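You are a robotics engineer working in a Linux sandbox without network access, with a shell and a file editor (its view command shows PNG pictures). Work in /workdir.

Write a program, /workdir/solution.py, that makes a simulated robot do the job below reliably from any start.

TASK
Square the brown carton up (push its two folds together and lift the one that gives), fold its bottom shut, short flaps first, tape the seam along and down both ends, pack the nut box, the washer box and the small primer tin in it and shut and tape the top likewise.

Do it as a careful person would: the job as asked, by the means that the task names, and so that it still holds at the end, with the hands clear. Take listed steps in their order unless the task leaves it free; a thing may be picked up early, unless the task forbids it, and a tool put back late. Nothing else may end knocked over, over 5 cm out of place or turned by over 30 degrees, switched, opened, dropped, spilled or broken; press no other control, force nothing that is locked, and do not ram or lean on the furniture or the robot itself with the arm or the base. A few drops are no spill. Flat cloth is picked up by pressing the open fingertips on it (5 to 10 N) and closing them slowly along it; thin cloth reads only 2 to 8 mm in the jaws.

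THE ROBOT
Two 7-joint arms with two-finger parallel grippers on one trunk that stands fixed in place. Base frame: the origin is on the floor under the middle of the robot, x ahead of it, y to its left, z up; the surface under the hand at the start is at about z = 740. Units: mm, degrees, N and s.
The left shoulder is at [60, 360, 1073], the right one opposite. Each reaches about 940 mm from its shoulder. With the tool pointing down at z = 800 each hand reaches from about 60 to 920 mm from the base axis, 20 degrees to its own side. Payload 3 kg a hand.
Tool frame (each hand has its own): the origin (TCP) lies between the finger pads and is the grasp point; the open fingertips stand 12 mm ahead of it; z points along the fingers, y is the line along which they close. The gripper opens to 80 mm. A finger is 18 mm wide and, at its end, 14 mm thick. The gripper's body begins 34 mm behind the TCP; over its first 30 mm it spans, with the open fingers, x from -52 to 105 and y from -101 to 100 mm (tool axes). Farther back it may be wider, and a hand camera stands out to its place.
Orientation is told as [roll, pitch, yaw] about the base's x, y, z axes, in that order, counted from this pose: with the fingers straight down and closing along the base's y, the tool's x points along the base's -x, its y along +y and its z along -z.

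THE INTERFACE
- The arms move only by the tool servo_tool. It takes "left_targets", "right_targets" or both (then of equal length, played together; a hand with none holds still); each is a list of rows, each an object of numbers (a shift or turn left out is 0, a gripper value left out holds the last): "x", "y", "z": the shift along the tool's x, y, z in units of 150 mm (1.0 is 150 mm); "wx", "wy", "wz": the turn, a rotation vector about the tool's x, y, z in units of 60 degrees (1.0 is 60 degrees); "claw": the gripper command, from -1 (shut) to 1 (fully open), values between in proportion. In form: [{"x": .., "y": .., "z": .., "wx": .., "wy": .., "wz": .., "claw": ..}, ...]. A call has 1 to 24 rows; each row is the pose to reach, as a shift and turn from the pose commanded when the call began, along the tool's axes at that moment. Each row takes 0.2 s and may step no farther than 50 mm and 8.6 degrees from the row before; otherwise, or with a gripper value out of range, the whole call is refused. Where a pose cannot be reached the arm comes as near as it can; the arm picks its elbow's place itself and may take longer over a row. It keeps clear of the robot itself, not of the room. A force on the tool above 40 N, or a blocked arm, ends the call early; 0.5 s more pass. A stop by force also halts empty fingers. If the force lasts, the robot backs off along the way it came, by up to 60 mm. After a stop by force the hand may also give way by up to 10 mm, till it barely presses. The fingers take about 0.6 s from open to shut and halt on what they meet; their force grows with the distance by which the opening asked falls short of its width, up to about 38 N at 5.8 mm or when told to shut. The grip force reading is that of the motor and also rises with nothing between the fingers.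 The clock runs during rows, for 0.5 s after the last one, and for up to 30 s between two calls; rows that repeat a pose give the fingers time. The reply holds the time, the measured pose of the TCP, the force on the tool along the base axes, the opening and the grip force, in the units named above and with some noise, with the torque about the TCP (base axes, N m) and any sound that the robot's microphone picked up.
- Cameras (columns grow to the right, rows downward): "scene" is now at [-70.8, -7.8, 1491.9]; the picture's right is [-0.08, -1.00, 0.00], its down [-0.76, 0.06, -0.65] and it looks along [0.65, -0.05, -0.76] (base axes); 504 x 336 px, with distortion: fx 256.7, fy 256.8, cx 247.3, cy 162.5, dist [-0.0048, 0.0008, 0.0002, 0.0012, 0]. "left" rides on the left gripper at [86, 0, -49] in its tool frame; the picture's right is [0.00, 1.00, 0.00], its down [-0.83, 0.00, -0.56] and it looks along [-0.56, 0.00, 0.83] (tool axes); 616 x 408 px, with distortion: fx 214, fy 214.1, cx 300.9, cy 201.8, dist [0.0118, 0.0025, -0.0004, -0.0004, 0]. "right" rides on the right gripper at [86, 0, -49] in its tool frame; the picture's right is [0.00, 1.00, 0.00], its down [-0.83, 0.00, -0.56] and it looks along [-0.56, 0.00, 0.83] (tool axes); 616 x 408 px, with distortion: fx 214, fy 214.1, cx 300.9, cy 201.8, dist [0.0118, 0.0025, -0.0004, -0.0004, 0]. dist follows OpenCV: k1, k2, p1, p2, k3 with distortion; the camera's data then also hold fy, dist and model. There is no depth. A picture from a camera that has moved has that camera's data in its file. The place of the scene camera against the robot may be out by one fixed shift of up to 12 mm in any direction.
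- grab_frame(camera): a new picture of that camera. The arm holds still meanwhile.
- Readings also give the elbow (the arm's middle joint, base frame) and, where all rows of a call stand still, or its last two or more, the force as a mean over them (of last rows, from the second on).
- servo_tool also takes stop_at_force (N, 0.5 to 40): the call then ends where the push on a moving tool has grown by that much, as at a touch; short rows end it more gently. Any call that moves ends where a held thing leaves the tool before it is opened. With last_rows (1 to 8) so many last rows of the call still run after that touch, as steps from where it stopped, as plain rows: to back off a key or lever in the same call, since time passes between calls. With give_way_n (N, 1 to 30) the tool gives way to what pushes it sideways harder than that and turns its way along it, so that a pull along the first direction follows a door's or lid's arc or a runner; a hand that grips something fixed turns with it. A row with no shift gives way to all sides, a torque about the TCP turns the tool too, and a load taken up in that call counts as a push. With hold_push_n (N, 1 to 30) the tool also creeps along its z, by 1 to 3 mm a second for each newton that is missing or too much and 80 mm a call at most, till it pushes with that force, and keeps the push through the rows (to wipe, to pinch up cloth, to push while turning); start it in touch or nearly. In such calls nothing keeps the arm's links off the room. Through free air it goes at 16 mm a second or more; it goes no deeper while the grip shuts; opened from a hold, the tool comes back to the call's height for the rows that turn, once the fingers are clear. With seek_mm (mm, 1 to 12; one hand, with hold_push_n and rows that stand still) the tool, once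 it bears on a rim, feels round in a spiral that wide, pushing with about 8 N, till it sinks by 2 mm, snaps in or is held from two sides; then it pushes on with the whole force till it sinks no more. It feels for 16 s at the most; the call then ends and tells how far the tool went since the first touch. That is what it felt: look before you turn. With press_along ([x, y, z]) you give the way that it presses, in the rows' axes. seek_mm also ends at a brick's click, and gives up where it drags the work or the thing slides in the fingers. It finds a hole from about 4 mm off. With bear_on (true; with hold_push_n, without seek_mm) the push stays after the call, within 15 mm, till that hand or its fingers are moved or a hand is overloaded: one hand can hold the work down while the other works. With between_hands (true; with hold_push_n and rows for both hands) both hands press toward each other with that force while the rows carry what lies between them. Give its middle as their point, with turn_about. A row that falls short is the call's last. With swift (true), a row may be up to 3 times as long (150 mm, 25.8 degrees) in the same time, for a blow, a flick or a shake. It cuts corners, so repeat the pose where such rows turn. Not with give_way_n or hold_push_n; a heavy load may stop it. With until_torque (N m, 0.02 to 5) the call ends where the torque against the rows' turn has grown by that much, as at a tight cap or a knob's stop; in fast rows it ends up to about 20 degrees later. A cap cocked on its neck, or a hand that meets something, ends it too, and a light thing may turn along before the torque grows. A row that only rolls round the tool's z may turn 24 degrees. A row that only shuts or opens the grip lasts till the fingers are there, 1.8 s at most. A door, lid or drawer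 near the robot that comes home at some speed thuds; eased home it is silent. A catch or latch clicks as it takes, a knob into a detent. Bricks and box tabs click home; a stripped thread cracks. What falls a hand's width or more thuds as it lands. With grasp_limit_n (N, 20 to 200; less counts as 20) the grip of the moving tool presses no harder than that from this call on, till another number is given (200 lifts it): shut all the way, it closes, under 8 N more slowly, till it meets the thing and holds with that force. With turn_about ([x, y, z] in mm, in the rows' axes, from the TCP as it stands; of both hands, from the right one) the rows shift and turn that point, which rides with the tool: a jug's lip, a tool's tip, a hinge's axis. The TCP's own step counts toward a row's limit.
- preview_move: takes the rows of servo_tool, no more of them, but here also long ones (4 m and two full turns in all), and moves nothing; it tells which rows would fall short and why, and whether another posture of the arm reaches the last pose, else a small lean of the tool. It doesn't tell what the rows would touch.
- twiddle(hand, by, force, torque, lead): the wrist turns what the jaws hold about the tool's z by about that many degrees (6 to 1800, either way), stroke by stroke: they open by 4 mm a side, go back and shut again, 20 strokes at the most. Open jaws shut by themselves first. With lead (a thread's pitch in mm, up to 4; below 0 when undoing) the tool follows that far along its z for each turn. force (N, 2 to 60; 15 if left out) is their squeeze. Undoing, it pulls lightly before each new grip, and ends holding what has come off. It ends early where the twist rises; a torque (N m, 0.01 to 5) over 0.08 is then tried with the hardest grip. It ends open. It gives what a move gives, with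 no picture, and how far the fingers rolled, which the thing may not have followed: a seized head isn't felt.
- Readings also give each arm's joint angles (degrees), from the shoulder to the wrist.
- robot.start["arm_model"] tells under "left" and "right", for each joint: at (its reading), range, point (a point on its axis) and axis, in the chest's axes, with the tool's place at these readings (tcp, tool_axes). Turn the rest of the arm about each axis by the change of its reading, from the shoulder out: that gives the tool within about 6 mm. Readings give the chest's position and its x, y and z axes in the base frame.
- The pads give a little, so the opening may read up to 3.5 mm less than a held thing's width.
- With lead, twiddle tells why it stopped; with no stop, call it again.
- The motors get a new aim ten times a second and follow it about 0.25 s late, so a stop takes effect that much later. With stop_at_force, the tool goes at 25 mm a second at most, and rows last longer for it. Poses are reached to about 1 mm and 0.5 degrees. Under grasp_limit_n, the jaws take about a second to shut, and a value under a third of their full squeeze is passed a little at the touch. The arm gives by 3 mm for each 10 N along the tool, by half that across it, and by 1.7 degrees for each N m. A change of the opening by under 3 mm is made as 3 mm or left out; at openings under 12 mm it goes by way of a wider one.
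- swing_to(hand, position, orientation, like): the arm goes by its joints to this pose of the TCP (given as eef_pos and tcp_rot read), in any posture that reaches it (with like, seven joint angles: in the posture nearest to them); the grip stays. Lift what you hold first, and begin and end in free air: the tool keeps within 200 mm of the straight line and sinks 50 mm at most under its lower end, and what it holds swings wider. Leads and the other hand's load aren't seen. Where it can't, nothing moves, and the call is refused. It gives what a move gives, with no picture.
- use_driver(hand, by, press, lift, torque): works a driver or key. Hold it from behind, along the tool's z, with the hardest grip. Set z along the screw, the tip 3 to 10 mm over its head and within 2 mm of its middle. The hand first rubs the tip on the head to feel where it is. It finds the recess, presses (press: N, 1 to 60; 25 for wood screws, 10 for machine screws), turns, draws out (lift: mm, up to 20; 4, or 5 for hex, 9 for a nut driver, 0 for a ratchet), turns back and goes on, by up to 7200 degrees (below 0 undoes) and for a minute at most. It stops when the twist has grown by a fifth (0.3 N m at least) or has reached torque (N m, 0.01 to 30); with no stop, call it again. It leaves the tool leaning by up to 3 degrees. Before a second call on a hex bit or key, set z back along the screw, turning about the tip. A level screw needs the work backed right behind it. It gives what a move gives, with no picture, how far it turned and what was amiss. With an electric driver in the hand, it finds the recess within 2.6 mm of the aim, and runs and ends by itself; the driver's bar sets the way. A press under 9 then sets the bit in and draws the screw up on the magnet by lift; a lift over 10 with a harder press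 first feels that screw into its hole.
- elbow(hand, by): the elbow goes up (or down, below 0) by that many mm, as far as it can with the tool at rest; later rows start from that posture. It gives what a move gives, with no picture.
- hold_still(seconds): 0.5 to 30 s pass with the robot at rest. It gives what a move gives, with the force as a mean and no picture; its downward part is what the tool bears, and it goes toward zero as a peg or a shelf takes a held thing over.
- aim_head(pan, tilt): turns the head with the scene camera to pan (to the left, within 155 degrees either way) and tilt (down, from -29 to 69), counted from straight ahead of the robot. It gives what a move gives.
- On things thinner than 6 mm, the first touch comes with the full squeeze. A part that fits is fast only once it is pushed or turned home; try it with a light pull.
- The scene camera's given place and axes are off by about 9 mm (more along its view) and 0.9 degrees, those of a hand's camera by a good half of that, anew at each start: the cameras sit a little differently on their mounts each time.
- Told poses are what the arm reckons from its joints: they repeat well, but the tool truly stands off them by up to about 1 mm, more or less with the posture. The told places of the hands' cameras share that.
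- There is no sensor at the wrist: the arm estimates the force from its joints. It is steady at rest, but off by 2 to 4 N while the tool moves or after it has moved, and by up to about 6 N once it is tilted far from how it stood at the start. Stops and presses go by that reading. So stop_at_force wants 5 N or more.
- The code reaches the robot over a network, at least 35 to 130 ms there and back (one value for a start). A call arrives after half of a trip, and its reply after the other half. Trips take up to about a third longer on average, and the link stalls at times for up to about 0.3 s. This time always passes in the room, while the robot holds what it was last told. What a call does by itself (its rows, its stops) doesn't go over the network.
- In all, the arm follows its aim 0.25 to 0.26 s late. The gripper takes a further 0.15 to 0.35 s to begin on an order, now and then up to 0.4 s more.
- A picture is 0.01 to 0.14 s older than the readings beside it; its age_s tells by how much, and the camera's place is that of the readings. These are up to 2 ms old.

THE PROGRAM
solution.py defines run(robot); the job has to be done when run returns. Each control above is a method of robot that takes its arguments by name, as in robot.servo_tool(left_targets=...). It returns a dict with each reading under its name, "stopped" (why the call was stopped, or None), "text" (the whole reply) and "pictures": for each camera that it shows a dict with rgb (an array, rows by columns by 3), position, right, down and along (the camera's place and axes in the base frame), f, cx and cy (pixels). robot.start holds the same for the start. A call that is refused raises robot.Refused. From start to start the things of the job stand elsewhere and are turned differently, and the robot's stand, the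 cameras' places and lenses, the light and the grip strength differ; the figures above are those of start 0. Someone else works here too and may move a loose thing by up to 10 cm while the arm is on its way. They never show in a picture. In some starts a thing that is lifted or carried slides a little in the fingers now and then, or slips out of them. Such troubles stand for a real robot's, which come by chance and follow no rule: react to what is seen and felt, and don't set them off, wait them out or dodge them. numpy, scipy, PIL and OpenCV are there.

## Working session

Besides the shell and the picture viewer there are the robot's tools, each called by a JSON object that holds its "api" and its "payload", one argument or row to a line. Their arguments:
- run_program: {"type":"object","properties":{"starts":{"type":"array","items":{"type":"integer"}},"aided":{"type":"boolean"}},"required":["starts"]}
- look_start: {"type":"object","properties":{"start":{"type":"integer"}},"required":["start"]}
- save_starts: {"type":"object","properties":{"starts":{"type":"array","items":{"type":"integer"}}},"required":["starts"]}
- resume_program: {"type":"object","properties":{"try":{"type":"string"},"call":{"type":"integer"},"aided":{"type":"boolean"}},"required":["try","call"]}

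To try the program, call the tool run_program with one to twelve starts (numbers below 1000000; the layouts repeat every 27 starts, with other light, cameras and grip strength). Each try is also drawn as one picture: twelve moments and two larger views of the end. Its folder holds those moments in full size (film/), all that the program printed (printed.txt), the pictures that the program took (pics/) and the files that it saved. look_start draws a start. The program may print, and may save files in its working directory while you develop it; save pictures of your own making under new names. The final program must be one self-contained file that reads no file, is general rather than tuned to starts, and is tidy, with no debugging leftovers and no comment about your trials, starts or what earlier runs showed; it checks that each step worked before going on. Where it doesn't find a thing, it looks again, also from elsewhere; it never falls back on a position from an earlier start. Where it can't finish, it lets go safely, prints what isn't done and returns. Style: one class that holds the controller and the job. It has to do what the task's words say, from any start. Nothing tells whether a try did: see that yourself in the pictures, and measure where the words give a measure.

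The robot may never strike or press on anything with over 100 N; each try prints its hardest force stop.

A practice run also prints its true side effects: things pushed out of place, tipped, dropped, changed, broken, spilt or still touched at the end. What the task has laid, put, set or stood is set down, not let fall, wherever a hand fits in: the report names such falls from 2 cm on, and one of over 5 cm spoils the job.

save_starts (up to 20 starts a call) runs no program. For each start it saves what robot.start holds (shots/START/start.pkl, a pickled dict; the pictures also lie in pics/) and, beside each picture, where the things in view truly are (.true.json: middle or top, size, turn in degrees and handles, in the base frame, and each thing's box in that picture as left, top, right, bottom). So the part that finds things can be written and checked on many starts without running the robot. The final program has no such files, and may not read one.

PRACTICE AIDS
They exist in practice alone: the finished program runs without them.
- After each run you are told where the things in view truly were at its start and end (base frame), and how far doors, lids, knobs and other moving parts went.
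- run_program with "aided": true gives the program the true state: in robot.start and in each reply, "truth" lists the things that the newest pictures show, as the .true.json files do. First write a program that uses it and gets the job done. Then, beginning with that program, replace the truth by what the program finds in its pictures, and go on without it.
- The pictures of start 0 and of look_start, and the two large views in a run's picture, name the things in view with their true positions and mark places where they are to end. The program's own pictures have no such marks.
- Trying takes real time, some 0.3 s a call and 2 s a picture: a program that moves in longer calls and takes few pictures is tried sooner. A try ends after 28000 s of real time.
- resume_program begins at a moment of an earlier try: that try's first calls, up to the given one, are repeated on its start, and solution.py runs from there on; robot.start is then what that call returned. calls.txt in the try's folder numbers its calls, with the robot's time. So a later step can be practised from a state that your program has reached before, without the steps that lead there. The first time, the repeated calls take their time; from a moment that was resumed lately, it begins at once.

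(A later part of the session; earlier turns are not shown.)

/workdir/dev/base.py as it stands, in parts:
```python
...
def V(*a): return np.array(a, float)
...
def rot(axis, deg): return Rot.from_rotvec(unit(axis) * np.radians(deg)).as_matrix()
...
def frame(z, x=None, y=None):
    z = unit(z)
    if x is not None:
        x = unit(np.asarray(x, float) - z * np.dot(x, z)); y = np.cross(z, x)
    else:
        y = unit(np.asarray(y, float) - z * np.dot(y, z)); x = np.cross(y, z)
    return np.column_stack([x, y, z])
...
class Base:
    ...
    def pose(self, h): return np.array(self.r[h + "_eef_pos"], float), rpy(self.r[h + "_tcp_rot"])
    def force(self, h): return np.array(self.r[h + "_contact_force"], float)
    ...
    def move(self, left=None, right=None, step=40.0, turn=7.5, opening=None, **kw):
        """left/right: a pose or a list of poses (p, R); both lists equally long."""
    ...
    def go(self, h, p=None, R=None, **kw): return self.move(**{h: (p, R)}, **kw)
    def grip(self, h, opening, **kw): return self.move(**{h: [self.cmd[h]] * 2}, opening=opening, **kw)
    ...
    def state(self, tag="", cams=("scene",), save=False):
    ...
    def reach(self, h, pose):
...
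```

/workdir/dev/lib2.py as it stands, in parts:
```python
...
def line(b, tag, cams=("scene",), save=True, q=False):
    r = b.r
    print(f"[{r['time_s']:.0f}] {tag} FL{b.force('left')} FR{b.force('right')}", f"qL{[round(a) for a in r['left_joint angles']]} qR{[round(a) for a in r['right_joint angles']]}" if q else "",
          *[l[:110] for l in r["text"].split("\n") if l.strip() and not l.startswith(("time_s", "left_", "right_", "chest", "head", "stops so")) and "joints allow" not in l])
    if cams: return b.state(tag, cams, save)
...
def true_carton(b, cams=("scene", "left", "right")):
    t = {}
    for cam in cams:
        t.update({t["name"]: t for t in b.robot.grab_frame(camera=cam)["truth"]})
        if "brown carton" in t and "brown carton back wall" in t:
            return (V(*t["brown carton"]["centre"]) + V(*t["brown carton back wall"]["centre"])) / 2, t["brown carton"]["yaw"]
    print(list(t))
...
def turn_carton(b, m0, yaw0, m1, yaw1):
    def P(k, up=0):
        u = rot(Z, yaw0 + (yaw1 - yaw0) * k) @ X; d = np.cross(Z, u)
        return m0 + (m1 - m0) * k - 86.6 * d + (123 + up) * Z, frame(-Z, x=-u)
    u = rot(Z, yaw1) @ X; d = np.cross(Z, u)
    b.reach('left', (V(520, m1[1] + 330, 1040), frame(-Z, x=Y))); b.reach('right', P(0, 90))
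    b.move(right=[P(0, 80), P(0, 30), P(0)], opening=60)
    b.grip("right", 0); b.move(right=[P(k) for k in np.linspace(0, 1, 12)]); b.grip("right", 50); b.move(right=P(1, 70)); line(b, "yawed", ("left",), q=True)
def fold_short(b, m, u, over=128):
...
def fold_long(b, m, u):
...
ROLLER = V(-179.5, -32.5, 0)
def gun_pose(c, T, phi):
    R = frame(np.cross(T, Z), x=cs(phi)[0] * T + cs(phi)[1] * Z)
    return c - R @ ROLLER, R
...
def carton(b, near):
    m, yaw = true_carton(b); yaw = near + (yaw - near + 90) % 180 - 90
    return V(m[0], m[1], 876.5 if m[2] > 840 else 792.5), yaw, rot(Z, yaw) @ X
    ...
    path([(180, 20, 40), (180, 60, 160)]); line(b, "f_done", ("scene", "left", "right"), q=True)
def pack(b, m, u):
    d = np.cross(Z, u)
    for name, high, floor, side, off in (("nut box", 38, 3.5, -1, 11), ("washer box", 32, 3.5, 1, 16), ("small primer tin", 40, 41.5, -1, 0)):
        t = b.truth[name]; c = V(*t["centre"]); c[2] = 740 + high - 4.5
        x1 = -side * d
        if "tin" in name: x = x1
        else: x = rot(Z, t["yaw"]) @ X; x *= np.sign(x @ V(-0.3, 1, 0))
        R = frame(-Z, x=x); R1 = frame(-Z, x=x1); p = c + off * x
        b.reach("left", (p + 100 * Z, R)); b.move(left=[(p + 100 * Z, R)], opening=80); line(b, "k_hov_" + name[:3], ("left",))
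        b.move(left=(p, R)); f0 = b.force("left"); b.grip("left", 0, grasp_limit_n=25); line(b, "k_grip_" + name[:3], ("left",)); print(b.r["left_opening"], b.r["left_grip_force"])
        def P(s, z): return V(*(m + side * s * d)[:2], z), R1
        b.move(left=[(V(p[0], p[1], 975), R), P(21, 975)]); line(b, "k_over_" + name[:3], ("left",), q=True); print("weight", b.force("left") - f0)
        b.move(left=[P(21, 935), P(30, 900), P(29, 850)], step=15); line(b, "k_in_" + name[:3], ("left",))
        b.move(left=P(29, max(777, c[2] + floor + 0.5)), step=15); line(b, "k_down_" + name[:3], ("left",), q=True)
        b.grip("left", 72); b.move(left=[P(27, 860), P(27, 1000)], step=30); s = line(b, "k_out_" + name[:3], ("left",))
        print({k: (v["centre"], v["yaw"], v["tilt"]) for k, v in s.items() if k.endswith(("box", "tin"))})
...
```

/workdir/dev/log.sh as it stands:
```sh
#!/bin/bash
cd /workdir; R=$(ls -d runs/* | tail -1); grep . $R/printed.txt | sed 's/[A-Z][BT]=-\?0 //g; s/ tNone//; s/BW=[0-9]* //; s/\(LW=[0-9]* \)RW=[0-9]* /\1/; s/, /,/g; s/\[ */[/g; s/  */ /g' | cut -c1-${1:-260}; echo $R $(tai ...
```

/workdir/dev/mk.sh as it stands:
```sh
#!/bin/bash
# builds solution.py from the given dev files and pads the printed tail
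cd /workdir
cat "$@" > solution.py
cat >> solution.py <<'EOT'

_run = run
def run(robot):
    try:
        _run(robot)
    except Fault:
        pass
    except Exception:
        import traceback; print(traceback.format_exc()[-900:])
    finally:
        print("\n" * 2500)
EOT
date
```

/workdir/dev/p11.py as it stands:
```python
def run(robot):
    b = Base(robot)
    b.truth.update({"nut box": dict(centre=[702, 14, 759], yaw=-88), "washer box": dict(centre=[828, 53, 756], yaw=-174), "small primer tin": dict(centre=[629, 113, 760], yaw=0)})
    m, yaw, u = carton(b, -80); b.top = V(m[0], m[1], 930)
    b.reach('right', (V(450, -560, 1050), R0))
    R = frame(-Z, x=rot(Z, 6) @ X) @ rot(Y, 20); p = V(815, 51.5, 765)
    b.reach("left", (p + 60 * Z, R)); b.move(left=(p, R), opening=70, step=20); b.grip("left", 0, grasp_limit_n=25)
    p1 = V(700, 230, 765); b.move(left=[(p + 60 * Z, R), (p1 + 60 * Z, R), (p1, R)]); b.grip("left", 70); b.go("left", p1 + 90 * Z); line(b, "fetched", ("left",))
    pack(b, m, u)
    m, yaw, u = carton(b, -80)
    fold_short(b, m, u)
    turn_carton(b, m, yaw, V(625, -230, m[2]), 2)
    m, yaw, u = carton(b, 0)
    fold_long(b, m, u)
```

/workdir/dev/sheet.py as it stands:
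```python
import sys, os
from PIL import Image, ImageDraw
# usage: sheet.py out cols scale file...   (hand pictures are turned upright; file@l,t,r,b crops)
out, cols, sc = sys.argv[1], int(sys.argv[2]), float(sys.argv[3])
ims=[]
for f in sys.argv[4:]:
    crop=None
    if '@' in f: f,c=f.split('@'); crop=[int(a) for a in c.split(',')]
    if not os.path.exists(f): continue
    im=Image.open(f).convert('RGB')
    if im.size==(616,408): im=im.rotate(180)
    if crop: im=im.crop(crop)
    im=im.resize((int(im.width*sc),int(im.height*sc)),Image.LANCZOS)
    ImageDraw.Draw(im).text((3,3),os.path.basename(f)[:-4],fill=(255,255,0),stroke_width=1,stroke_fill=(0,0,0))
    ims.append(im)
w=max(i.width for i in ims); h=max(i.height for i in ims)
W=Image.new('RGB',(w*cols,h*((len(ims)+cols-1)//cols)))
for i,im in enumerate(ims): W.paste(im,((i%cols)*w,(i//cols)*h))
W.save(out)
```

View /workdir/pics/a.png

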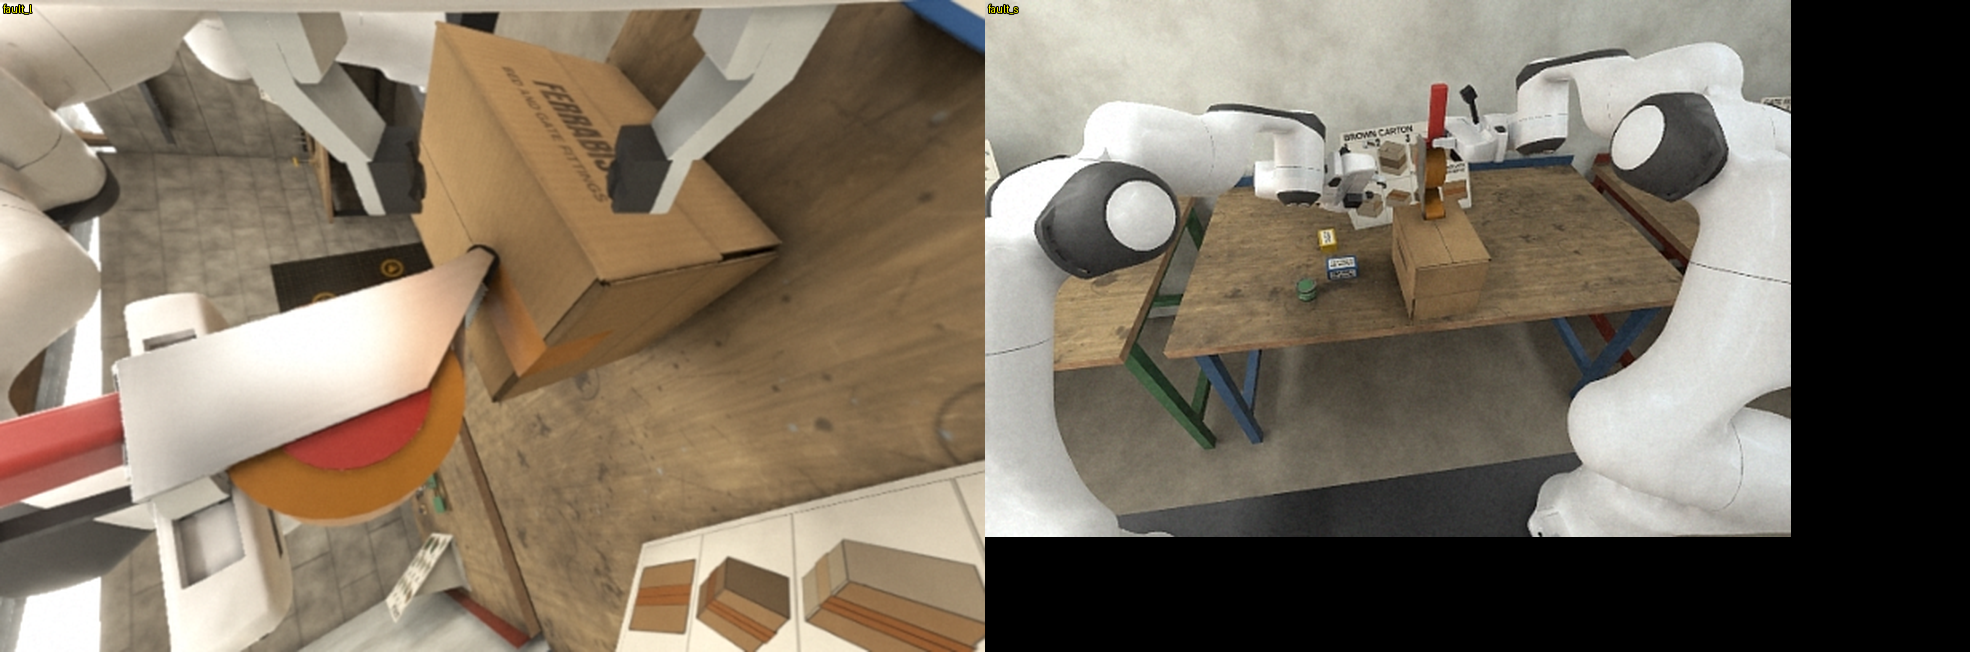

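```bash
cd /workdir && cat > dev/p12.py <<'E'
def run(robot):
    b = Base(robot)
    m, yaw, u = carton(b, 0); d = np.cross(Z, u); T = -u; b.top = V(m[0], m[1], 930)
    def C(s, h, phi, side=0): return gun_pose(m + s * u + side * d + (53.8 + h) * Z, T, phi)
    def ln(tag):
        p, R = b.pose("right"); r = p + R @ ROLLER - m; print(tag, b.force("right"), V(r @ u, r @ d, r[2] - 53.8), b.r["right_ft_torque"], true_carton(b)[0] - m, "rip" in b.r["text"].replace("grip", ""))
        return "heard" in b.r["text"]
    b.move(right=[(V(600, -600, 950), None), C(30, -100, 90, -220), C(60, 30, 90, -150), C(100, 30, 95), C(148, 25, 92), C(146, -55, 95)]); ln("pre")
    for phi in (90, 104):
        b.move(right=C(140, -55, phi))
        for s in range(135, 125, -1):
            b.move(right=[C(s, -55, phi)] * 3, step=5)
            if ln(f"{phi} {s}"): return
E
dev/mk.sh dev/base.py dev/lib2.py dev/p12.py
```

```text
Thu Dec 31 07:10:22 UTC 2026
```

{"api": "resume_program", "payload": {
  "try": "034_start7",
  "call": 109,
  "aided": true
}}

```text
start 7: the program ran to its end; ended at 158 s after 19 calls; force stops 0; side effects: parcel back bottom is still touched; parcel front bottom is still touched; parcel gun is still touched; picture: runs/047_start7/film.png
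truly, at the start (base frame, mm): brown carton middle [624.0, -200.0, 742.0], turned -83.0 degrees; nut box middle [702.0, 14.0, 759.0], turned -88.0 degrees; brown carton inside top [580.0, -206.0, 828.0], turned -83.0 degrees; washer box middle [828.0, 53.0, 756.0], turned -174.0 degrees; small primer tin middle [629.0, 113.0, 760.0], turned 17.0 degrees; brown carton left bottom flap middle [531.0, -176.0, 749.0], turned to 0.0 degrees (shut 90.0, open 0.0); brown carton front bottom flap middle [531.0, -212.0, 742.0], turned to 0.0 degrees (shut 90.0, open 0.0); brown carton back bottom flap middle [551.0, -380.0, 752.0], turned to 0.0 degrees (shut 90.0, open 0.0); brown carton left wall middle [620.0, -166.0, 749.0], turned to 2.0 degrees (shut 90.0, open 0.0); brown carton back wall middle [644.0, -369.0, 752.0], turned to 178.0 degrees (shut 90.0, open 0.0); brown carton left top flap middle [709.0, -155.0, 749.0], turned to 0.0 degrees (shut 90.0, open 0.0); brown carton front top flap middle [717.0, -189.0, 742.0], turned to 0.0 degrees (shut 90.0, open 0.0); brown carton back top flap middle [738.0, -358.0, 752.0], turned to 0.0 degrees (shut 90.0, open 0.0)
truly, at the end (base frame, mm): brown carton middle [636.0, -316.0, 877.0], turned 3.0 degrees; nut box middle [702.0, 14.0, 759.0], turned -88.0 degrees; brown carton inside top [631.0, -230.0, 921.0], turned 3.0 degrees; washer box middle [828.0, 53.0, 756.0], turned -174.0 degrees; small primer tin middle [629.0, 113.0, 760.0], turned 17.0 degrees; brown carton left bottom flap middle [552.0, -234.0, 923.0], turned to 89.7 degrees (shut 90.0, open 0.0); red tape gun middle [812.0, -220.0, 1021.0], turned 3.0 degrees; brown carton left wall middle [509.0, -236.0, 876.0], turned to 89.8 degrees (shut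 90.0, open 0.0); brown carton back bottom flap middle [629.0, -186.0, 927.0], turned to 89.7 degrees (shut 90.0, open 0.0); brown carton front bottom flap middle [633.0, -273.0, 927.0], turned to 89.7 degrees (shut 90.0, open 0.0); brown carton back wall middle [626.0, -143.0, 877.0], turned to 90.2 degrees (shut 90.0, open 0.0); brown carton left top flap middle [509.0, -236.0, 787.0], turned to 0.0 degrees (shut 90.0, open 0.0); brown carton right bottom flap middle [709.0, -225.0, 924.0], turned to 89.7 degrees (shut 90.0, open 0.0); brown carton right wall middle [753.0, -223.0, 877.0], turned to 89.8 degrees (shut 90.0, open 0.0); brown carton back top flap middle [626.0, -144.0, 783.0], turned to 0.8 degrees (shut 90.0, open 0.0); carton leaflet middle [1020.0, -226.0, 873.0], turned -79.0 degrees
truly, parts that move: brown carton left bottom flap turns from 90 (shut) to 0 (open) degrees: 0 at the start, 0 to 89.7 on the way, 89.7 at the end; brown carton front bottom flap turns from 90 (shut) to 0 (open) degrees: 0 at the start, 0 to 89.7 on the way, 89.7 at the end; brown carton back bottom flap turns from 90 (shut) to 0 (open) degrees: 0 at the start, 0 to 89.8 on the way, 89.7 at the end; brown carton left wall turns from 90 (shut) to 0 (open) degrees: 2 at the start, 2 to 89.8 on the way, 89.8 at the end; brown carton back wall turns from 90 (shut) to 0 (open) degrees: 178 at the start, 90.2 to 178 on the way, 90.2 at the end; brown carton left top flap turns from 90 (shut) to 0 (open) degrees: 0 at the start, 0 to 0 on the way, 0 at the end; brown carton front top flap turns from 90 (shut) to 0 (open) degrees: 0 at the start, 0 to 1.2 on the way, 1.2 at the end; brown carton back top flap turns from 90 (shut) to 0 (open) degrees: 0 at the start, 0 to 0.9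 on the way, 0.8 at the end
```

```bash
cd /workdir && dev/log.sh
```

```text
pre [-6. 0. -1.1] [147.2 1.5 -51.7] [-0.22,0.25,-0.97] [0. 0. -0.5] False
90 135 [-5.6 1.6 -2.6] [135.5 0.3 -52.3] [0.03,0.22,-1.1] [0. 0.5 -0.5] False
90 134 [-5.4 1.5 -2.2] [135.9 0.5 -51.9] [0.06,0.07,-1.13] [0. 0.5 -0.5] False
90 133 [-3.8 1.1 -0.9] [135.9 0.7 -52.9] [-0.04,-0.12,-1.03] [0. 0.5 -0.5] False
90 132 [-2.9 2.1 -1.3] [135.9 -0.3 -52.5] [0.01,-0.14,-1.0] [0. 0.5 -0.5] False
90 131 [-1. 1.4 -1.2] [135.8 0.1 -52.6] [-0.05,-0.41,-0.95] [-0.5 0.5 0.5] False
90 130 [-1. 1.5 -1.2] [135.8 0.1 -52.6] [-0.03,-0.42,-0.95] [-0.5 0.5 0.5] False
90 129 [-0.3 1.5 -0.5] [135.4 0.2 -52.8] [-0.04,-0.64,-0.99] [-0.5 0.5 0.5] True
runs/047_start7 128 158.0 s grab_frame 07:11:21
```

```bash
cd /workdir && dev/mk.sh dev/base.py dev/lib2.py dev/p11.py
```

```text
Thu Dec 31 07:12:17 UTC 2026
```

{"api": "resume_program", "payload": {
  "try": "045_start7",
  "call": 171,
  "aided": true
}}

```text
start 7: the program ran to its end; ended at 249 s after 9 calls; force stops 0; side effects: none; picture: runs/048_start7/film.png
truly, at the start (base frame, mm): brown carton middle [624.0, -200.0, 742.0], turned -83.0 degrees; nut box middle [702.0, 14.0, 759.0], turned -88.0 degrees; brown carton inside top [580.0, -206.0, 828.0], turned -83.0 degrees; washer box middle [828.0, 53.0, 756.0], turned -174.0 degrees; small primer tin middle [629.0, 113.0, 760.0], turned 17.0 degrees; brown carton left bottom flap middle [531.0, -176.0, 749.0], turned to 0.0 degrees (shut 90.0, open 0.0); brown carton front bottom flap middle [531.0, -212.0, 742.0], turned to 0.0 degrees (shut 90.0, open 0.0); brown carton back bottom flap middle [551.0, -380.0, 752.0], turned to 0.0 degrees (shut 90.0, open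 0.0); brown carton left wall middle [620.0, -166.0, 749.0], turned to 2.0 degrees (shut 90.0, open 0.0); brown carton back wall middle [644.0, -369.0, 752.0], turned to 178.0 degrees (shut 90.0, open 0.0); brown carton left top flap middle [709.0, -155.0, 749.0], turned to 0.0 degrees (shut 90.0, open 0.0); brown carton front top flap middle [717.0, -189.0, 742.0], turned to 0.0 degrees (shut 90.0, open 0.0); brown carton back top flap middle [738.0, -358.0, 752.0], turned to 0.0 degrees (shut 90.0, open 0.0)
truly, at the end (base frame, mm): brown carton middle [485.0, -215.0, 792.0], turned 100.0 degrees; nut box middle [702.0, 14.0, 759.0], turned -88.0 degrees; washer box middle [823.0, 60.0, 756.0], turned -177.0 degrees; small primer tin middle [629.0, 113.0, 760.0], turned 17.0 degrees; brown carton right wall middle [549.0, -80.0, 792.0], turned to 89.8 degrees (shut 90.0, open 0.0); brown carton right top flap middle [549.0, -80.0, 882.0], turned to -0.0 degrees (shut 90.0, open 0.0); brown carton back wall middle [656.0, -184.0, 792.0], turned to 90.2 degrees (shut 90.0, open 0.0); brown carton left top flap middle [591.0, -320.0, 882.0], turned to 0.0 degrees (shut 90.0, open 0.0); brown carton back top flap middle [655.0, -185.0, 886.0], turned to 0.6 degrees (shut 90.0, open 0.0); brown carton right bottom flap middle [556.0, -122.0, 746.0], turned to 89.9 degrees (shut 90.0, open 0.0); brown carton back bottom flap middle [613.0, -192.0, 742.0], turned to 90.2 degrees (shut 90.0, open 0.0); brown carton left wall middle [591.0, -320.0, 792.0], turned to 89.8 degrees (shut 90.0, open 0.0); brown carton front top flap middle [485.0, -215.0, 886.0], turned to 0.2 degrees (shut 90.0, open 0.0); red tape gun middle [698.0, -668.0, 769.0], turned 6.0 degrees;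 carton leaflet middle [1020.0, -226.0, 873.0], turned -79.0 degrees; brown carton left bottom flap middle [584.0, -277.0, 746.0], turned to 89.9 degrees (shut 90.0, open 0.0)
truly, parts that move: brown carton left bottom flap turns from 90 (shut) to 0 (open) degrees: 0 at the start, 0 to 89.9 on the way, 89.9 at the end; brown carton front bottom flap turns from 90 (shut) to 0 (open) degrees: 0 at the start, 0 to 90.2 on the way, 90.2 at the end; brown carton back bottom flap turns from 90 (shut) to 0 (open) degrees: 0 at the start, 0 to 90.2 on the way, 90.2 at the end; brown carton left wall turns from 90 (shut) to 0 (open) degrees: 2 at the start, 2 to 89.8 on the way, 89.8 at the end; brown carton back wall turns from 90 (shut) to 0 (open) degrees: 178 at the start, 90.2 to 178 on the way, 90.2 at the end; brown carton left top flap turns from 90 (shut) to 0 (open) degrees: 0 at the start, 0 to 0 on the way, 0 at the end; brown carton front top flap turns from 90 (shut) to 0 (open) degrees: 0 at the start, 0 to 0.6 on the way, 0.2 at the end; brown carton back top flap turns from 90 (shut) to 0 (open) degrees: 0 at the start, 0 to 0.6 on the way, 0.6 at the end
```

```bash
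cd /workdir && dev/log.sh | sed 's/[BFLR]B=90 //g'
```

```text
posture right [-27.1 -17.4 -0. 140.8 -0. 56.7 -27.1] [4.7,-20.1,-30.6,140.4,-11.5,57.7,-18.3]
[248.9] FAULT
 l p[775.3 114.2 825.5] e[-39.7 62.7 60.5] r[-0.2 20.3 -174. ] F[-1.1 0.2 1.9] T[-0.19,-0.16,-0.16] o0.0 g0.0 q[7,50,15,88,-39,30,-127]
 r p[450.5 -560.2 1050.1] e[0.5 -0.2 0.1] r[0.3 -0.1 0.1] F[-1.1 -1. -0.8] T[0.14,-0.12,-0.02] o49.3 g0.2 q[5,-20,-30,140,-12,58,-18]
 STOPPED stopped in row 5 (left hand): the held thing left the tool; the commanded pose is now the measured one
 TRUE fault: BT=1 LW=90 | carton:[485,-215,792] y100.0 t90
runs/048_start7 180 249.2 s grab_frame 07:13:00
```

```bash
cd /workdir; R=runs/048_start7; tail -10 $R/calls.txt | tr '\n' ';'; ls $R/film $R/pics | tail -32 | tr '\n' ' '; python3 dev/sheet.py pics/a.png 2 1.2 $R/fault_l.png $R/fault_s.png
```

```text
171 236.2 s grab_frame;172 236.2 s grab_frame;173 239.3 s servo_tool;174 243.1 s servo_tool;175 244.3 s servo_tool;176 246.3 s servo_tool;177 248.9 s servo_tool;178 249.0 s grab_frame;179 249.1 s grab_frame;180 249.2 s grab_frame;runs/048_start7/film: 00_214s.png 01_227s.png 02_227s.png 03_236s.png 04_236s.png 05_236s.png 06_236s.png 07_249s.png 08_249s.png 09_249s.png 10_249s.png 11_249s.png  runs/048_start7/pics: 206_scene.json 206_scene.png 207_scene.json 207_scene.png 214_scene.json 214_scene.png 215_left.json 215_left.png 216_right.json 216_right.png 
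```

View /workdir/pics/a.png

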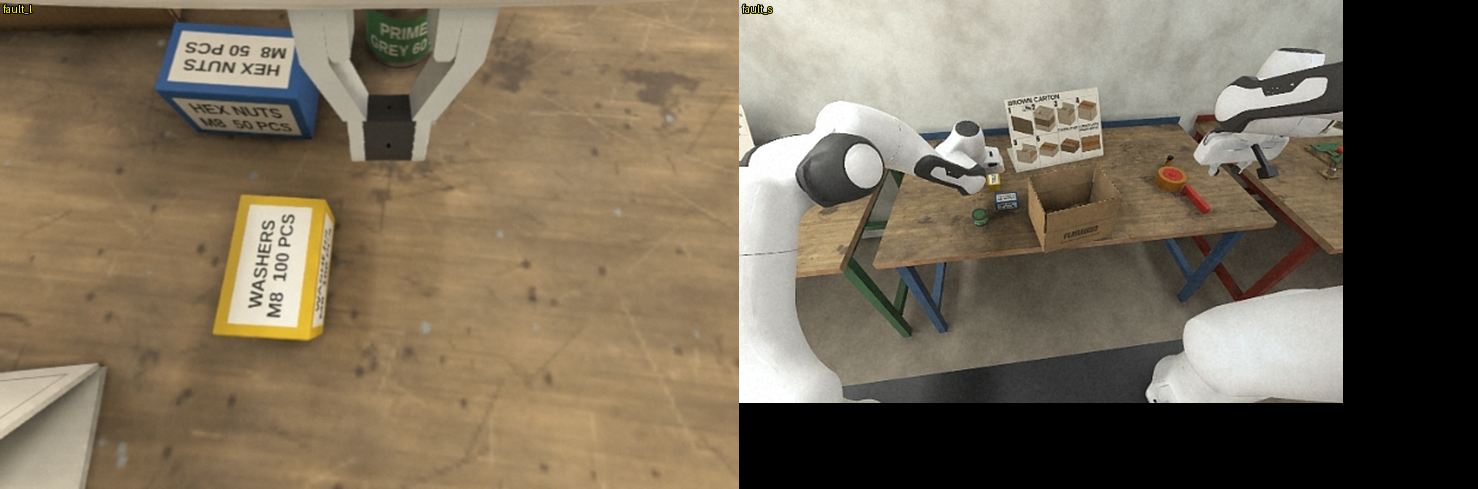

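```bash
cd /workdir && sed -i 's/x=rot(Z, 6) @ X) @ rot(Y, 20); p = V(815, 51.5, 765)/x=rot(Z, 3) @ X) @ rot(Y, 20); p = V(810, 59.3, 765); b.grip("left", 70)/' dev/p11.py && dev/mk.sh dev/base.py dev/lib2.py dev/p11.py
```

```text
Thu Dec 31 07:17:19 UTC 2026
```

{"api": "resume_program", "payload": {
  "try": "048_start7",
  "call": 177,
  "aided": true
}}

```text
start 7: the program ran to its end; ended at 265 s after 10 calls; force stops 1, the hardest at 78 N; side effects: parcel washers is still touched; picture: runs/049_start7/film.png
truly, at the start (base frame, mm): brown carton middle [624.0, -200.0, 742.0], turned -83.0 degrees; nut box middle [702.0, 14.0, 759.0], turned -88.0 degrees; brown carton inside top [580.0, -206.0, 828.0], turned -83.0 degrees; washer box middle [828.0, 53.0, 756.0], turned -174.0 degrees; small primer tin middle [629.0, 113.0, 760.0], turned 17.0 degrees; brown carton left bottom flap middle [531.0, -176.0, 749.0], turned to 0.0 degrees (shut 90.0, open 0.0); brown carton front bottom flap middle [531.0, -212.0, 742.0], turned to 0.0 degrees (shut 90.0, open 0.0); brown carton back bottom flap middle [551.0, -380.0, 752.0], turned to 0.0 degrees (shut 90.0, open 0.0); brown carton left wall middle [620.0, -166.0, 749.0], turned to 2.0 degrees (shut 90.0, open 0.0); brown carton back wall middle [644.0, -369.0, 752.0], turned to 178.0 degrees (shut 90.0, open 0.0); brown carton left top flap middle [709.0, -155.0, 749.0], turned to 0.0 degrees (shut 90.0, open 0.0); brown carton front top flap middle [717.0, -189.0, 742.0], turned to 0.0 degrees (shut 90.0, open 0.0); brown carton back top flap middle [738.0, -358.0, 752.0], turned to 0.0 degrees (shut 90.0, open 0.0)
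truly, at the end (base frame, mm): brown carton middle [485.0, -215.0, 792.0], turned 100.0 degrees; nut box middle [702.0, 14.0, 759.0], turned -88.0 degrees; washer box middle [717.0, 230.0, 756.0], turned -174.0 degrees; small primer tin middle [629.0, 113.0, 760.0], turned 17.0 degrees; brown carton left top flap middle [591.0, -320.0, 882.0], turned to 0.0 degrees (shut 90.0, open 0.0); brown carton right wall middle [549.0, -80.0, 792.0], turned to 89.8 degrees (shut 90.0, open 0.0); brown carton right top flap middle [549.0, -80.0, 882.0], turned to -0.0 degrees (shut 90.0, open 0.0); brown carton left wall middle [591.0, -320.0, 792.0], turned to 89.8 degrees (shut 90.0, open 0.0); brown carton right bottom flap middle [556.0, -122.0, 746.0], turned to 89.9 degrees (shut 90.0, open 0.0); brown carton front top flap middle [485.0, -215.0, 886.0], turned to 0.2 degrees (shut 90.0, open 0.0); red tape gun middle [698.0, -668.0, 769.0], turned 6.0 degrees; brown carton back wall middle [656.0, -184.0, 792.0], turned to 90.2 degrees (shut 90.0, open 0.0); brown carton back top flap middle [655.0, -185.0, 886.0], turned to 0.6 degrees (shut 90.0, open 0.0); brown carton back bottom flap middle [613.0, -192.0, 742.0], turned to 90.2 degrees (shut 90.0, open 0.0); brown carton left bottom flap middle [584.0, -277.0, 746.0], turned to 89.9 degrees (shut 90.0, open 0.0)
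truly, parts that move: brown carton left bottom flap turns from 90 (shut) to 0 (open) degrees: 0 at the start, 0 to 89.9 on the way, 89.9 at the end; brown carton front bottom flap turns from 90 (shut) to 0 (open) degrees: 0 at the start, 0 to 90.2 on the way, 90.2 at the end; brown carton back bottom flap turns from 90 (shut) to 0 (open) degrees: 0 at the start, 0 to 90.2 on the way, 90.2 at the end; brown carton left wall turns from 90 (shut) to 0 (open) degrees: 2 at the start, 2 to 89.8 on the way, 89.8 at the end; brown carton back wall turns from 90 (shut) to 0 (open) degrees: 178 at the start, 90.2 to 178 on the way, 90.2 at the end; brown carton left top flap turns from 90 (shut) to 0 (open) degrees: 0 at the start, 0 to 0 on the way, 0 at the end; brown carton front top flap turns from 90 (shut) to 0 (open) degrees: 0 at the start, 0 to 0.2 on the way, 0.2 at the end; brown carton back top flap turns from 90 (shut) to 0 (open) degrees: 0 at the start, 0 to 0.6 on the way, 0.6 at the end
```

```bash
cd /workdir && dev/log.sh | sed 's/[BFLR]B=90 //g'
```

```text
posture right [-27.1 -17.4 -0. 140.8 -0. 56.7 -27.1] [4.5,-20.2,-30.1,140.6,-12.1,57.6,-17.6]
[264.4] FAULT
 l p[704.8 227.1 787.2] e[-105.2 167.8 22.2] r[0.3 20.7 -177.2] F[-3.5 -0.8 5.1] T[-0.28,-0.23,-0.14] o0.0 g0.2 q[-1,41,9,111,-48,11,-127]
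 r p[450.2 -559.8 1050.2] e[0.2 0.2 0.2] r[-0.2 0. 0.1] F[-0.8 -0.7 0.1] T[0.12,-0.15,-0.04] o49.3 g0.0 q[4,-20,-30,141,-12,58,-18]
 STOPPED stopped in row 10 (left hand): the force on the tool passed its limit at 78 N (the readings are from after the
 stops so far: 1,the hardest at 78 N
 TRUE fault: BT=1 LW=90 | carton:[485,-215,792] y100.0 t90 inside:[570,-200,748] y100.0
runs/049_start7 187 264.7 s grab_frame 07:18:01
```

```bash
cd /workdir && cat > dev/p12.py <<'E'
def run(robot):
    b = Base(robot); b.top = V(570, -200, 930)
    def rel(tag):
        r = robot.grab_frame(camera="left"); t = {t["name"]: t for t in r["truth"]}.get("washer box"); p, R = b.pose("left")
        cv2.imwrite(tag + ".png", r["pictures"]["left"]["rgb"][:, :, ::-1])
        print(tag, b.r["time_s"], b.r["left_opening"], b.r["left_grip_force"], b.force("left"), t and (V(*t["centre"]) - p, t["yaw"], t["tilt"]), b.r["stopped"])
    R = frame(-Z, x=rot(Z, 3) @ X) @ rot(Y, 20); p = V(810, 59.3, 765); b.grip("left", 70)
    b.reach("left", (p + 60 * Z, R)); b.move(left=(p, R), opening=70, step=15); rel("open"); b.grip("left", 0, grasp_limit_n=25); rel("grip")
    b.strict = False
    p1 = V(700, 230, 765)
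    for k, q in enumerate([p + 15 * Z, p + 30 * Z, p + 60 * Z, p + 60 * Z] + [p + 60 * Z + (p1 - p) * a for a in (.25, .5, .75, 1, 1, 1)]):
        b.go("left", q); rel(f"c{k}")
        if b.r["left_opening"] < 30: return
    b.go("left", p1 + 2 * Z, step=8); rel("down"); b.grip("left", 70); b.go("left", p1 + 90 * Z); rel("up")
E
dev/mk.sh dev/base.py dev/lib2.py dev/p12.py
```

```text
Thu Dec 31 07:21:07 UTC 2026
```

{"api": "resume_program", "payload": {
  "try": "048_start7",
  "call": 177,
  "aided": true
}}

```text
start 7: the program ran to its end; ended at 260 s after 8 calls; force stops 0; side effects: none; picture: runs/050_start7/film.png
truly, at the start (base frame, mm): brown carton middle [624.0, -200.0, 742.0], turned -83.0 degrees; nut box middle [702.0, 14.0, 759.0], turned -88.0 degrees; brown carton inside top [580.0, -206.0, 828.0], turned -83.0 degrees; washer box middle [828.0, 53.0, 756.0], turned -174.0 degrees; small primer tin middle [629.0, 113.0, 760.0], turned 17.0 degrees; brown carton left bottom flap middle [531.0, -176.0, 749.0], turned to 0.0 degrees (shut 90.0, open 0.0); brown carton front bottom flap middle [531.0, -212.0, 742.0], turned to 0.0 degrees (shut 90.0, open 0.0); brown carton back bottom flap middle [551.0, -380.0, 752.0], turned to 0.0 degrees (shut 90.0, open 0.0); brown carton left wall middle [620.0, -166.0, 749.0], turned to 2.0 degrees (shut 90.0, open 0.0); brown carton back wall middle [644.0, -369.0, 752.0], turned to 178.0 degrees (shut 90.0, open 0.0); brown carton left top flap middle [709.0, -155.0, 749.0], turned to 0.0 degrees (shut 90.0, open 0.0); brown carton front top flap middle [717.0, -189.0, 742.0], turned to 0.0 degrees (shut 90.0, open 0.0); brown carton back top flap middle [738.0, -358.0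, 752.0], turned to 0.0 degrees (shut 90.0, open 0.0)
truly, at the end (base frame, mm): brown carton middle [485.0, -215.0, 792.0], turned 100.0 degrees; nut box middle [702.0, 14.0, 759.0], turned -88.0 degrees; washer box middle [713.0, 233.0, 756.0], turned -174.0 degrees; small primer tin middle [629.0, 113.0, 760.0], turned 17.0 degrees; brown carton back wall middle [656.0, -184.0, 792.0], turned to 90.2 degrees (shut 90.0, open 0.0); brown carton right wall middle [549.0, -80.0, 792.0], turned to 89.8 degrees (shut 90.0, open 0.0); brown carton back top flap middle [655.0, -185.0, 886.0], turned to 0.6 degrees (shut 90.0, open 0.0); brown carton right top flap middle [549.0, -80.0, 882.0], turned to -0.0 degrees (shut 90.0, open 0.0); brown carton right bottom flap middle [556.0, -122.0, 746.0], turned to 89.9 degrees (shut 90.0, open 0.0); brown carton back bottom flap middle [613.0, -192.0, 742.0], turned to 90.2 degrees (shut 90.0, open 0.0); brown carton left top flap middle [591.0, -320.0, 882.0], turned to 0.0 degrees (shut 90.0, open 0.0); carton leaflet middle [1020.0, -226.0, 873.0], turned -79.0 degrees; brown carton left wall middle [591.0, -320.0, 792.0], turned to 89.8 degrees (shut 90.0, open 0.0); brown carton front top flap middle [485.0, -215.0, 886.0], turned to 0.2 degrees (shut 90.0, open 0.0); red tape gun middle [698.0, -668.0, 769.0], turned 6.0 degrees; brown carton left bottom flap middle [584.0, -277.0, 746.0], turned to 89.9 degrees (shut 90.0, open 0.0)
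truly, parts that move: brown carton left bottom flap turns from 90 (shut) to 0 (open) degrees: 0 at the start, 0 to 89.9 on the way, 89.9 at the end; brown carton front bottom flap turns from 90 (shut) to 0 (open) degrees: 0 at the start, 0 to 0 on the way, 0 at the end; brown carton back bottom flap turns from 90 (shut) to 0 (open) degrees: 0 at the start, 0 to 90.2 on the way, 90.2 at the end; brown carton left wall turns from 90 (shut) to 0 (open) degrees: 2 at the start, 2 to 89.8 on the way, 89.8 at the end; brown carton back wall turns from 90 (shut) to 0 (open) degrees: 178 at the start, 90.2 to 178 on the way, 90.2 at the end; brown carton left top flap turns from 90 (shut) to 0 (open) degrees: 0 at the start, 0 to 0 on the way, 0 at the end; brown carton front top flap turns from 90 (shut) to 0 (open) degrees: 0 at the start, 0 to 0.2 on the way, 0.2 at the end; brown carton back top flap turns from 90 (shut) to 0 (open) degrees: 0 at the start, 0 to 0.6 on the way, 0.6 at the end
```

```bash
cd /workdir && dev/log.sh | sed 's/[BFLR]B=90 //g'
```

```text
open 254.9 70.3 0.1 [-1. 0.1 -0.9] (array([-96.7,174.4, -9.1]),-174.0,0) None
grip 258.8 0.0 16.1 [-0.9 -0.2 -0.8] (array([-96.6,174.3, -8.8]),-174.0,0) None
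c0 259.7 0.0 15.7 [0.7 -2. 0.6] (array([-96.4,172.9,-23.3]),-174.0,0) None
runs/050_start7 185 259.8 s grab_frame 07:21:35
```

```bash
cd /workdir && cat > dev/p11.py <<'E'
def run(robot):
    b = Base(robot)
    b.truth.update({"nut box": dict(centre=[702, 14, 759], yaw=-88), "small primer tin": dict(centre=[629, 113, 760], yaw=0)})
    b.grip("left", 70); b.go("left", b.cmd["left"][0] + 100 * Z); line(b, "fetched", ("left",))
    m, yaw, u = carton(b, -80); b.top = V(m[0], m[1], 930)
    pack(b, m, u)
    m, yaw, u = carton(b, -80)
    fold_short(b, m, u)
    turn_carton(b, m, yaw, V(625, -230, m[2]), 2); b.top = V(625, -230, 930)
    m, yaw, u = carton(b, 0)
    fold_long(b, m, u)
E
dev/mk.sh dev/base.py dev/lib2.py dev/p11.py
```

```text
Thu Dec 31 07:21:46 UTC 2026
```

{"api": "resume_program", "payload": {
  "try": "048_start7",
  "call": 177,
  "aided": true
}}

```text
start 7: the program ran to its end; ended at 313 s after 46 calls; force stops 0; side effects: none; picture: runs/051_start7/film.png
truly, at the start (base frame, mm): brown carton middle [624.0, -200.0, 742.0], turned -83.0 degrees; nut box middle [702.0, 14.0, 759.0], turned -88.0 degrees; brown carton inside top [580.0, -206.0, 828.0], turned -83.0 degrees; washer box middle [828.0, 53.0, 756.0], turned -174.0 degrees; small primer tin middle [629.0, 113.0, 760.0], turned 17.0 degrees; brown carton left bottom flap middle [531.0, -176.0, 749.0], turned to 0.0 degrees (shut 90.0, open 0.0); brown carton front bottom flap middle [531.0, -212.0, 742.0], turned to 0.0 degrees (shut 90.0, open 0.0); brown carton back bottom flap middle [551.0, -380.0, 752.0], turned to 0.0 degrees (shut 90.0, open 0.0); brown carton left wall middle [620.0, -166.0, 749.0], turned to 2.0 degrees (shut 90.0,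 open 0.0); brown carton back wall middle [644.0, -369.0, 752.0], turned to 178.0 degrees (shut 90.0, open 0.0); brown carton left top flap middle [709.0, -155.0, 749.0], turned to 0.0 degrees (shut 90.0, open 0.0); brown carton front top flap middle [717.0, -189.0, 742.0], turned to 0.0 degrees (shut 90.0, open 0.0); brown carton back top flap middle [738.0, -358.0, 752.0], turned to 0.0 degrees (shut 90.0, open 0.0)
truly, at the end (base frame, mm): brown carton middle [485.0, -215.0, 792.0], turned 100.0 degrees; nut box middle [530.0, -206.0, 763.0], turned -170.0 degrees; brown carton inside top [570.0, -200.0, 748.0], turned 100.0 degrees; washer box middle [614.0, -190.0, 760.0], turned -170.0 degrees; small primer tin middle [651.0, 114.0, 760.0], turned 20.0 degrees; brown carton right top flap middle [549.0, -80.0, 882.0], turned to -0.0 degrees (shut 90.0, open 0.0); brown carton right wall middle [549.0, -80.0, 792.0], turned to 89.8 degrees (shut 90.0, open 0.0); brown carton back top flap middle [655.0, -184.0, 886.0], turned to 0.3 degrees (shut 90.0, open 0.0); brown carton right bottom flap middle [556.0, -122.0, 746.0], turned to 89.9 degrees (shut 90.0, open 0.0); brown carton left top flap middle [591.0, -320.0, 882.0], turned to 0.0 degrees (shut 90.0, open 0.0); brown carton back wall middle [656.0, -184.0, 792.0], turned to 90.2 degrees (shut 90.0, open 0.0); brown carton front top flap middle [485.0, -215.0, 886.0], turned to 0.2 degrees (shut 90.0, open 0.0); brown carton back bottom flap middle [613.0, -192.0, 742.0], turned to 90.2 degrees (shut 90.0, open 0.0); brown carton left wall middle [591.0, -320.0, 792.0], turned to 89.8 degrees (shut 90.0, open 0.0); red tape gun middle [698.0, -668.0, 769.0], turned 6.0 degrees; brown carton left bottom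 flap middle [584.0, -277.0, 746.0], turned to 89.9 degrees (shut 90.0, open 0.0)
truly, parts that move: brown carton left bottom flap turns from 90 (shut) to 0 (open) degrees: 0 at the start, 0 to 89.9 on the way, 89.9 at the end; brown carton front bottom flap turns from 90 (shut) to 0 (open) degrees: 0 at the start, 0 to 90.2 on the way, 90.2 at the end; brown carton back bottom flap turns from 90 (shut) to 0 (open) degrees: 0 at the start, 0 to 90.2 on the way, 90.2 at the end; brown carton left wall turns from 90 (shut) to 0 (open) degrees: 2 at the start, 2 to 89.8 on the way, 89.8 at the end; brown carton back wall turns from 90 (shut) to 0 (open) degrees: 178 at the start, 90.2 to 178 on the way, 90.2 at the end; brown carton left top flap turns from 90 (shut) to 0 (open) degrees: 0 at the start, 0 to 0 on the way, 0 at the end; brown carton front top flap turns from 90 (shut) to 0 (open) degrees: 0 at the start, 0 to 0.2 on the way, 0.2 at the end; brown carton back top flap turns from 90 (shut) to 0 (open) degrees: 0 at the start, 0 to 0.6 on the way, 0.3 at the end
```

```bash
cd /workdir && dev/log.sh | sed 's/[BFLR]B=90 //g; s/ inside.*//'
```

```text
[251] fetched FL[0. 0. -0.1] FR[0.4 -1.1 1.1] 
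 TRUE fetched: BT=1 LW=90 | carton:[485,-215,792] y100.0 t90
[257] k_hov_nut FL[1.1 -1.3 -0.1] FR[0.3 -1. -0.2] 
 TRUE k_hov_nut: BT=1 LW=90 | carton:[485,-215,792] y100.0 t90
[261] k_grip_nut FL[-0.8 -0.9 -0.2] FR[0.1 -1.8 0. ] 
 TRUE k_grip_nut: BT=1 LW=90 | carton:[485,-215,792] y100.0 t90
51.1 22.4
[266] k_over_nut FL[1. -0.5 -2.7] FR[-0.2 -0.5 0.8] qL[28,46,31,70,-23,70,-110] qR[5,-20,-30,140,-12,58,-18]
 TRUE k_over_nut: BT=1 LW=90 | carton:[485,-215,792] y100.0 t90
weight [1.5 0.7 -2.8]
[268] k_in_nut FL[-0.3 -1. -0.3] FR[-0.9 -0.9 1.2] 
 TRUE k_in_nut: BT=1 LW=90 | carton:[485,-215,792] y100.0 t90
[270] k_down_nut FL[0.3 -1. -2.4] FR[-1. -0.4 1. ] qL[31,61,26,73,-29,52,-107] qR[5,-20,-30,140,-12,58,-18]
 TRUE k_down_nut: BT=1 LW=90 | carton:[485,-215,792] y100.0 t90
[274] k_out_nut FL[1.5 -1.1 0.4] FR[-1. -0.3 0.8] 
 TRUE k_out_nut: BT=1 LW=90 | carton:[485,-215,792] y100.0 t90
{'nut box': ([530.0,-206.0,763.0],-170.0,0),'washer box': ([713.0,233.0,756.0],-174.0,0),'small primer tin': ([629.0,113.0,760.0],17.0,0)}
[282] k_hov_was FL[0.1 -3.1 1.4] FR[1.2 -0.5 -0.2] 
 TRUE k_hov_was: BT=1 LW=90 | carton:[485,-215,792] y100.0 t90
[286] k_grip_was FL[-0.3 -1. 1.7] FR[0.5 -1.7 0.1] 
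 TRUE k_grip_was: BT=1 LW=90 | carton:[485,-215,792] y100.0 t90
47.2 21.6
[290] k_over_was FL[2.5 -1.8 -2.5] FR[0.4 0.9 -1.1] qL[44,48,3,61,-3,72,57] qR[5,-20,-30,140,-12,58,-18]
 TRUE k_over_was: BT=1 LW=90 | carton:[485,-215,792] y100.0 t90
weight [2.6 -0.1 -3.1]
[293] k_in_was FL[0. -0.2 -0.9] FR[0.7 1. -0.4] 
 TRUE k_in_was: LW=90 | carton:[485,-215,792] y100.0 t90
[294] k_down_was FL[0.4 -0.5 -1.6] FR[0.7 0.9 -0.4] qL[44,65,3,60,-3,55,57] qR[5,-20,-30,140,-12,58,-18]
 TRUE k_down_was: LW=90 | carton:[485,-215,792] y100.0 t90
[298] k_out_was FL[0.1 -1.1 -0.4] FR[0.8 0.9 -0.6] 
 TRUE k_out_was: LW=90 | carton:[485,-215,792] y100.0 t90
{'nut box': ([530.0,-206.0,763.0],-170.0,0),'washer box': ([614.0,-190.0,760.0],-170.0,0),'small primer tin': ([629.0,113.0,760.0],17.0,0)}
[307] k_hov_sma FL[-0.6 -1.1 2.2] FR[1. 1.5 -1.7] 
 TRUE k_hov_sma: LW=90 | carton:[485,-215,792] y100.0 t90
[311] k_grip_sma FL[-0.5 -0.6 -0.4] FR[0.6 -0.3 -2. ] 
 TRUE k_grip_sma: LW=90 | carton:[485,-215,792] y100.0 t90
53.2 22.3
[313.0] FAULT
 l p[623.5 92.8 975.1] e[-5.5 -20.2 199.6] r[0. 0.2 -170.2] F[0.6 -1.7 1.4] T[0.16,0.05,-0.04] o29.4 g0.1 q[-4,22,32,108,-14,54,-136]
 r p[450.8 -559.7 1050.2] e[0.2 0.9 0.2] r[0.2 -0.1 0.1] F[0.2 -1.1 1.6] T[0.18,0.0,0.0] o49.3 g0.1 q[5,-20,-30,140,-12,58,-18]
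 STOPPED stopped in row 6 (left hand): the held thing left the tool; the commanded pose is now the measured one
 heard: thud
 TRUE fault: LW=90 | carton:[485,-215,792] y100.0 t90
runs/051_start7 223 313.3 s grab_frame 07:23:01
```

```bash
cd /workdir && sed -n 208,216p runs/051_start7/calls.txt | tr '\n' ';'; python3 - <<'E'
s=open('dev/lib2.py').read()
s=s.replace("def pack(b, m, u):","def pack(b, m, u, only=''):").replace("        t = b.truth[name]; c = V(*t[\"centre\"]); c[2] = 740 + high","        if only not in name: continue\n        t = b.truth[name]; c = V(*t[\"centre\"]); c[2] = 740 + high")
open('dev/lib2.py','w').write(s)
E
cat > dev/p11.py <<'E'
def run(robot):
    b = Base(robot)
    m, yaw, u = carton(b, -80); b.top = V(m[0], m[1], 930)
    for k in range(3):
        try: b.state("x", ("scene", "left")); pack(b, m, u, "tin"); break
        except Fault: b.grip("left", 80)
    m, yaw, u = carton(b, -80)
    fold_short(b, m, u)
    turn_carton(b, m, yaw, V(625, -230, m[2]), 2); b.top = V(625, -230, 930)
    m, yaw, u = carton(b, 0)
    fold_long(b, m, u)
E
dev/mk.sh dev/base.py dev/lib2.py dev/p11.py
```

```text
208 294.5 s servo_tool;209 294.6 s grab_frame;210 296.0 s servo_tool;211 298.2 s servo_tool;212 298.3 s grab_frame;213 303.8 s servo_tool;214 305.9 s servo_tool;215 307.1 s servo_tool;216 307.2 s grab_frame;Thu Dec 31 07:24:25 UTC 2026
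```

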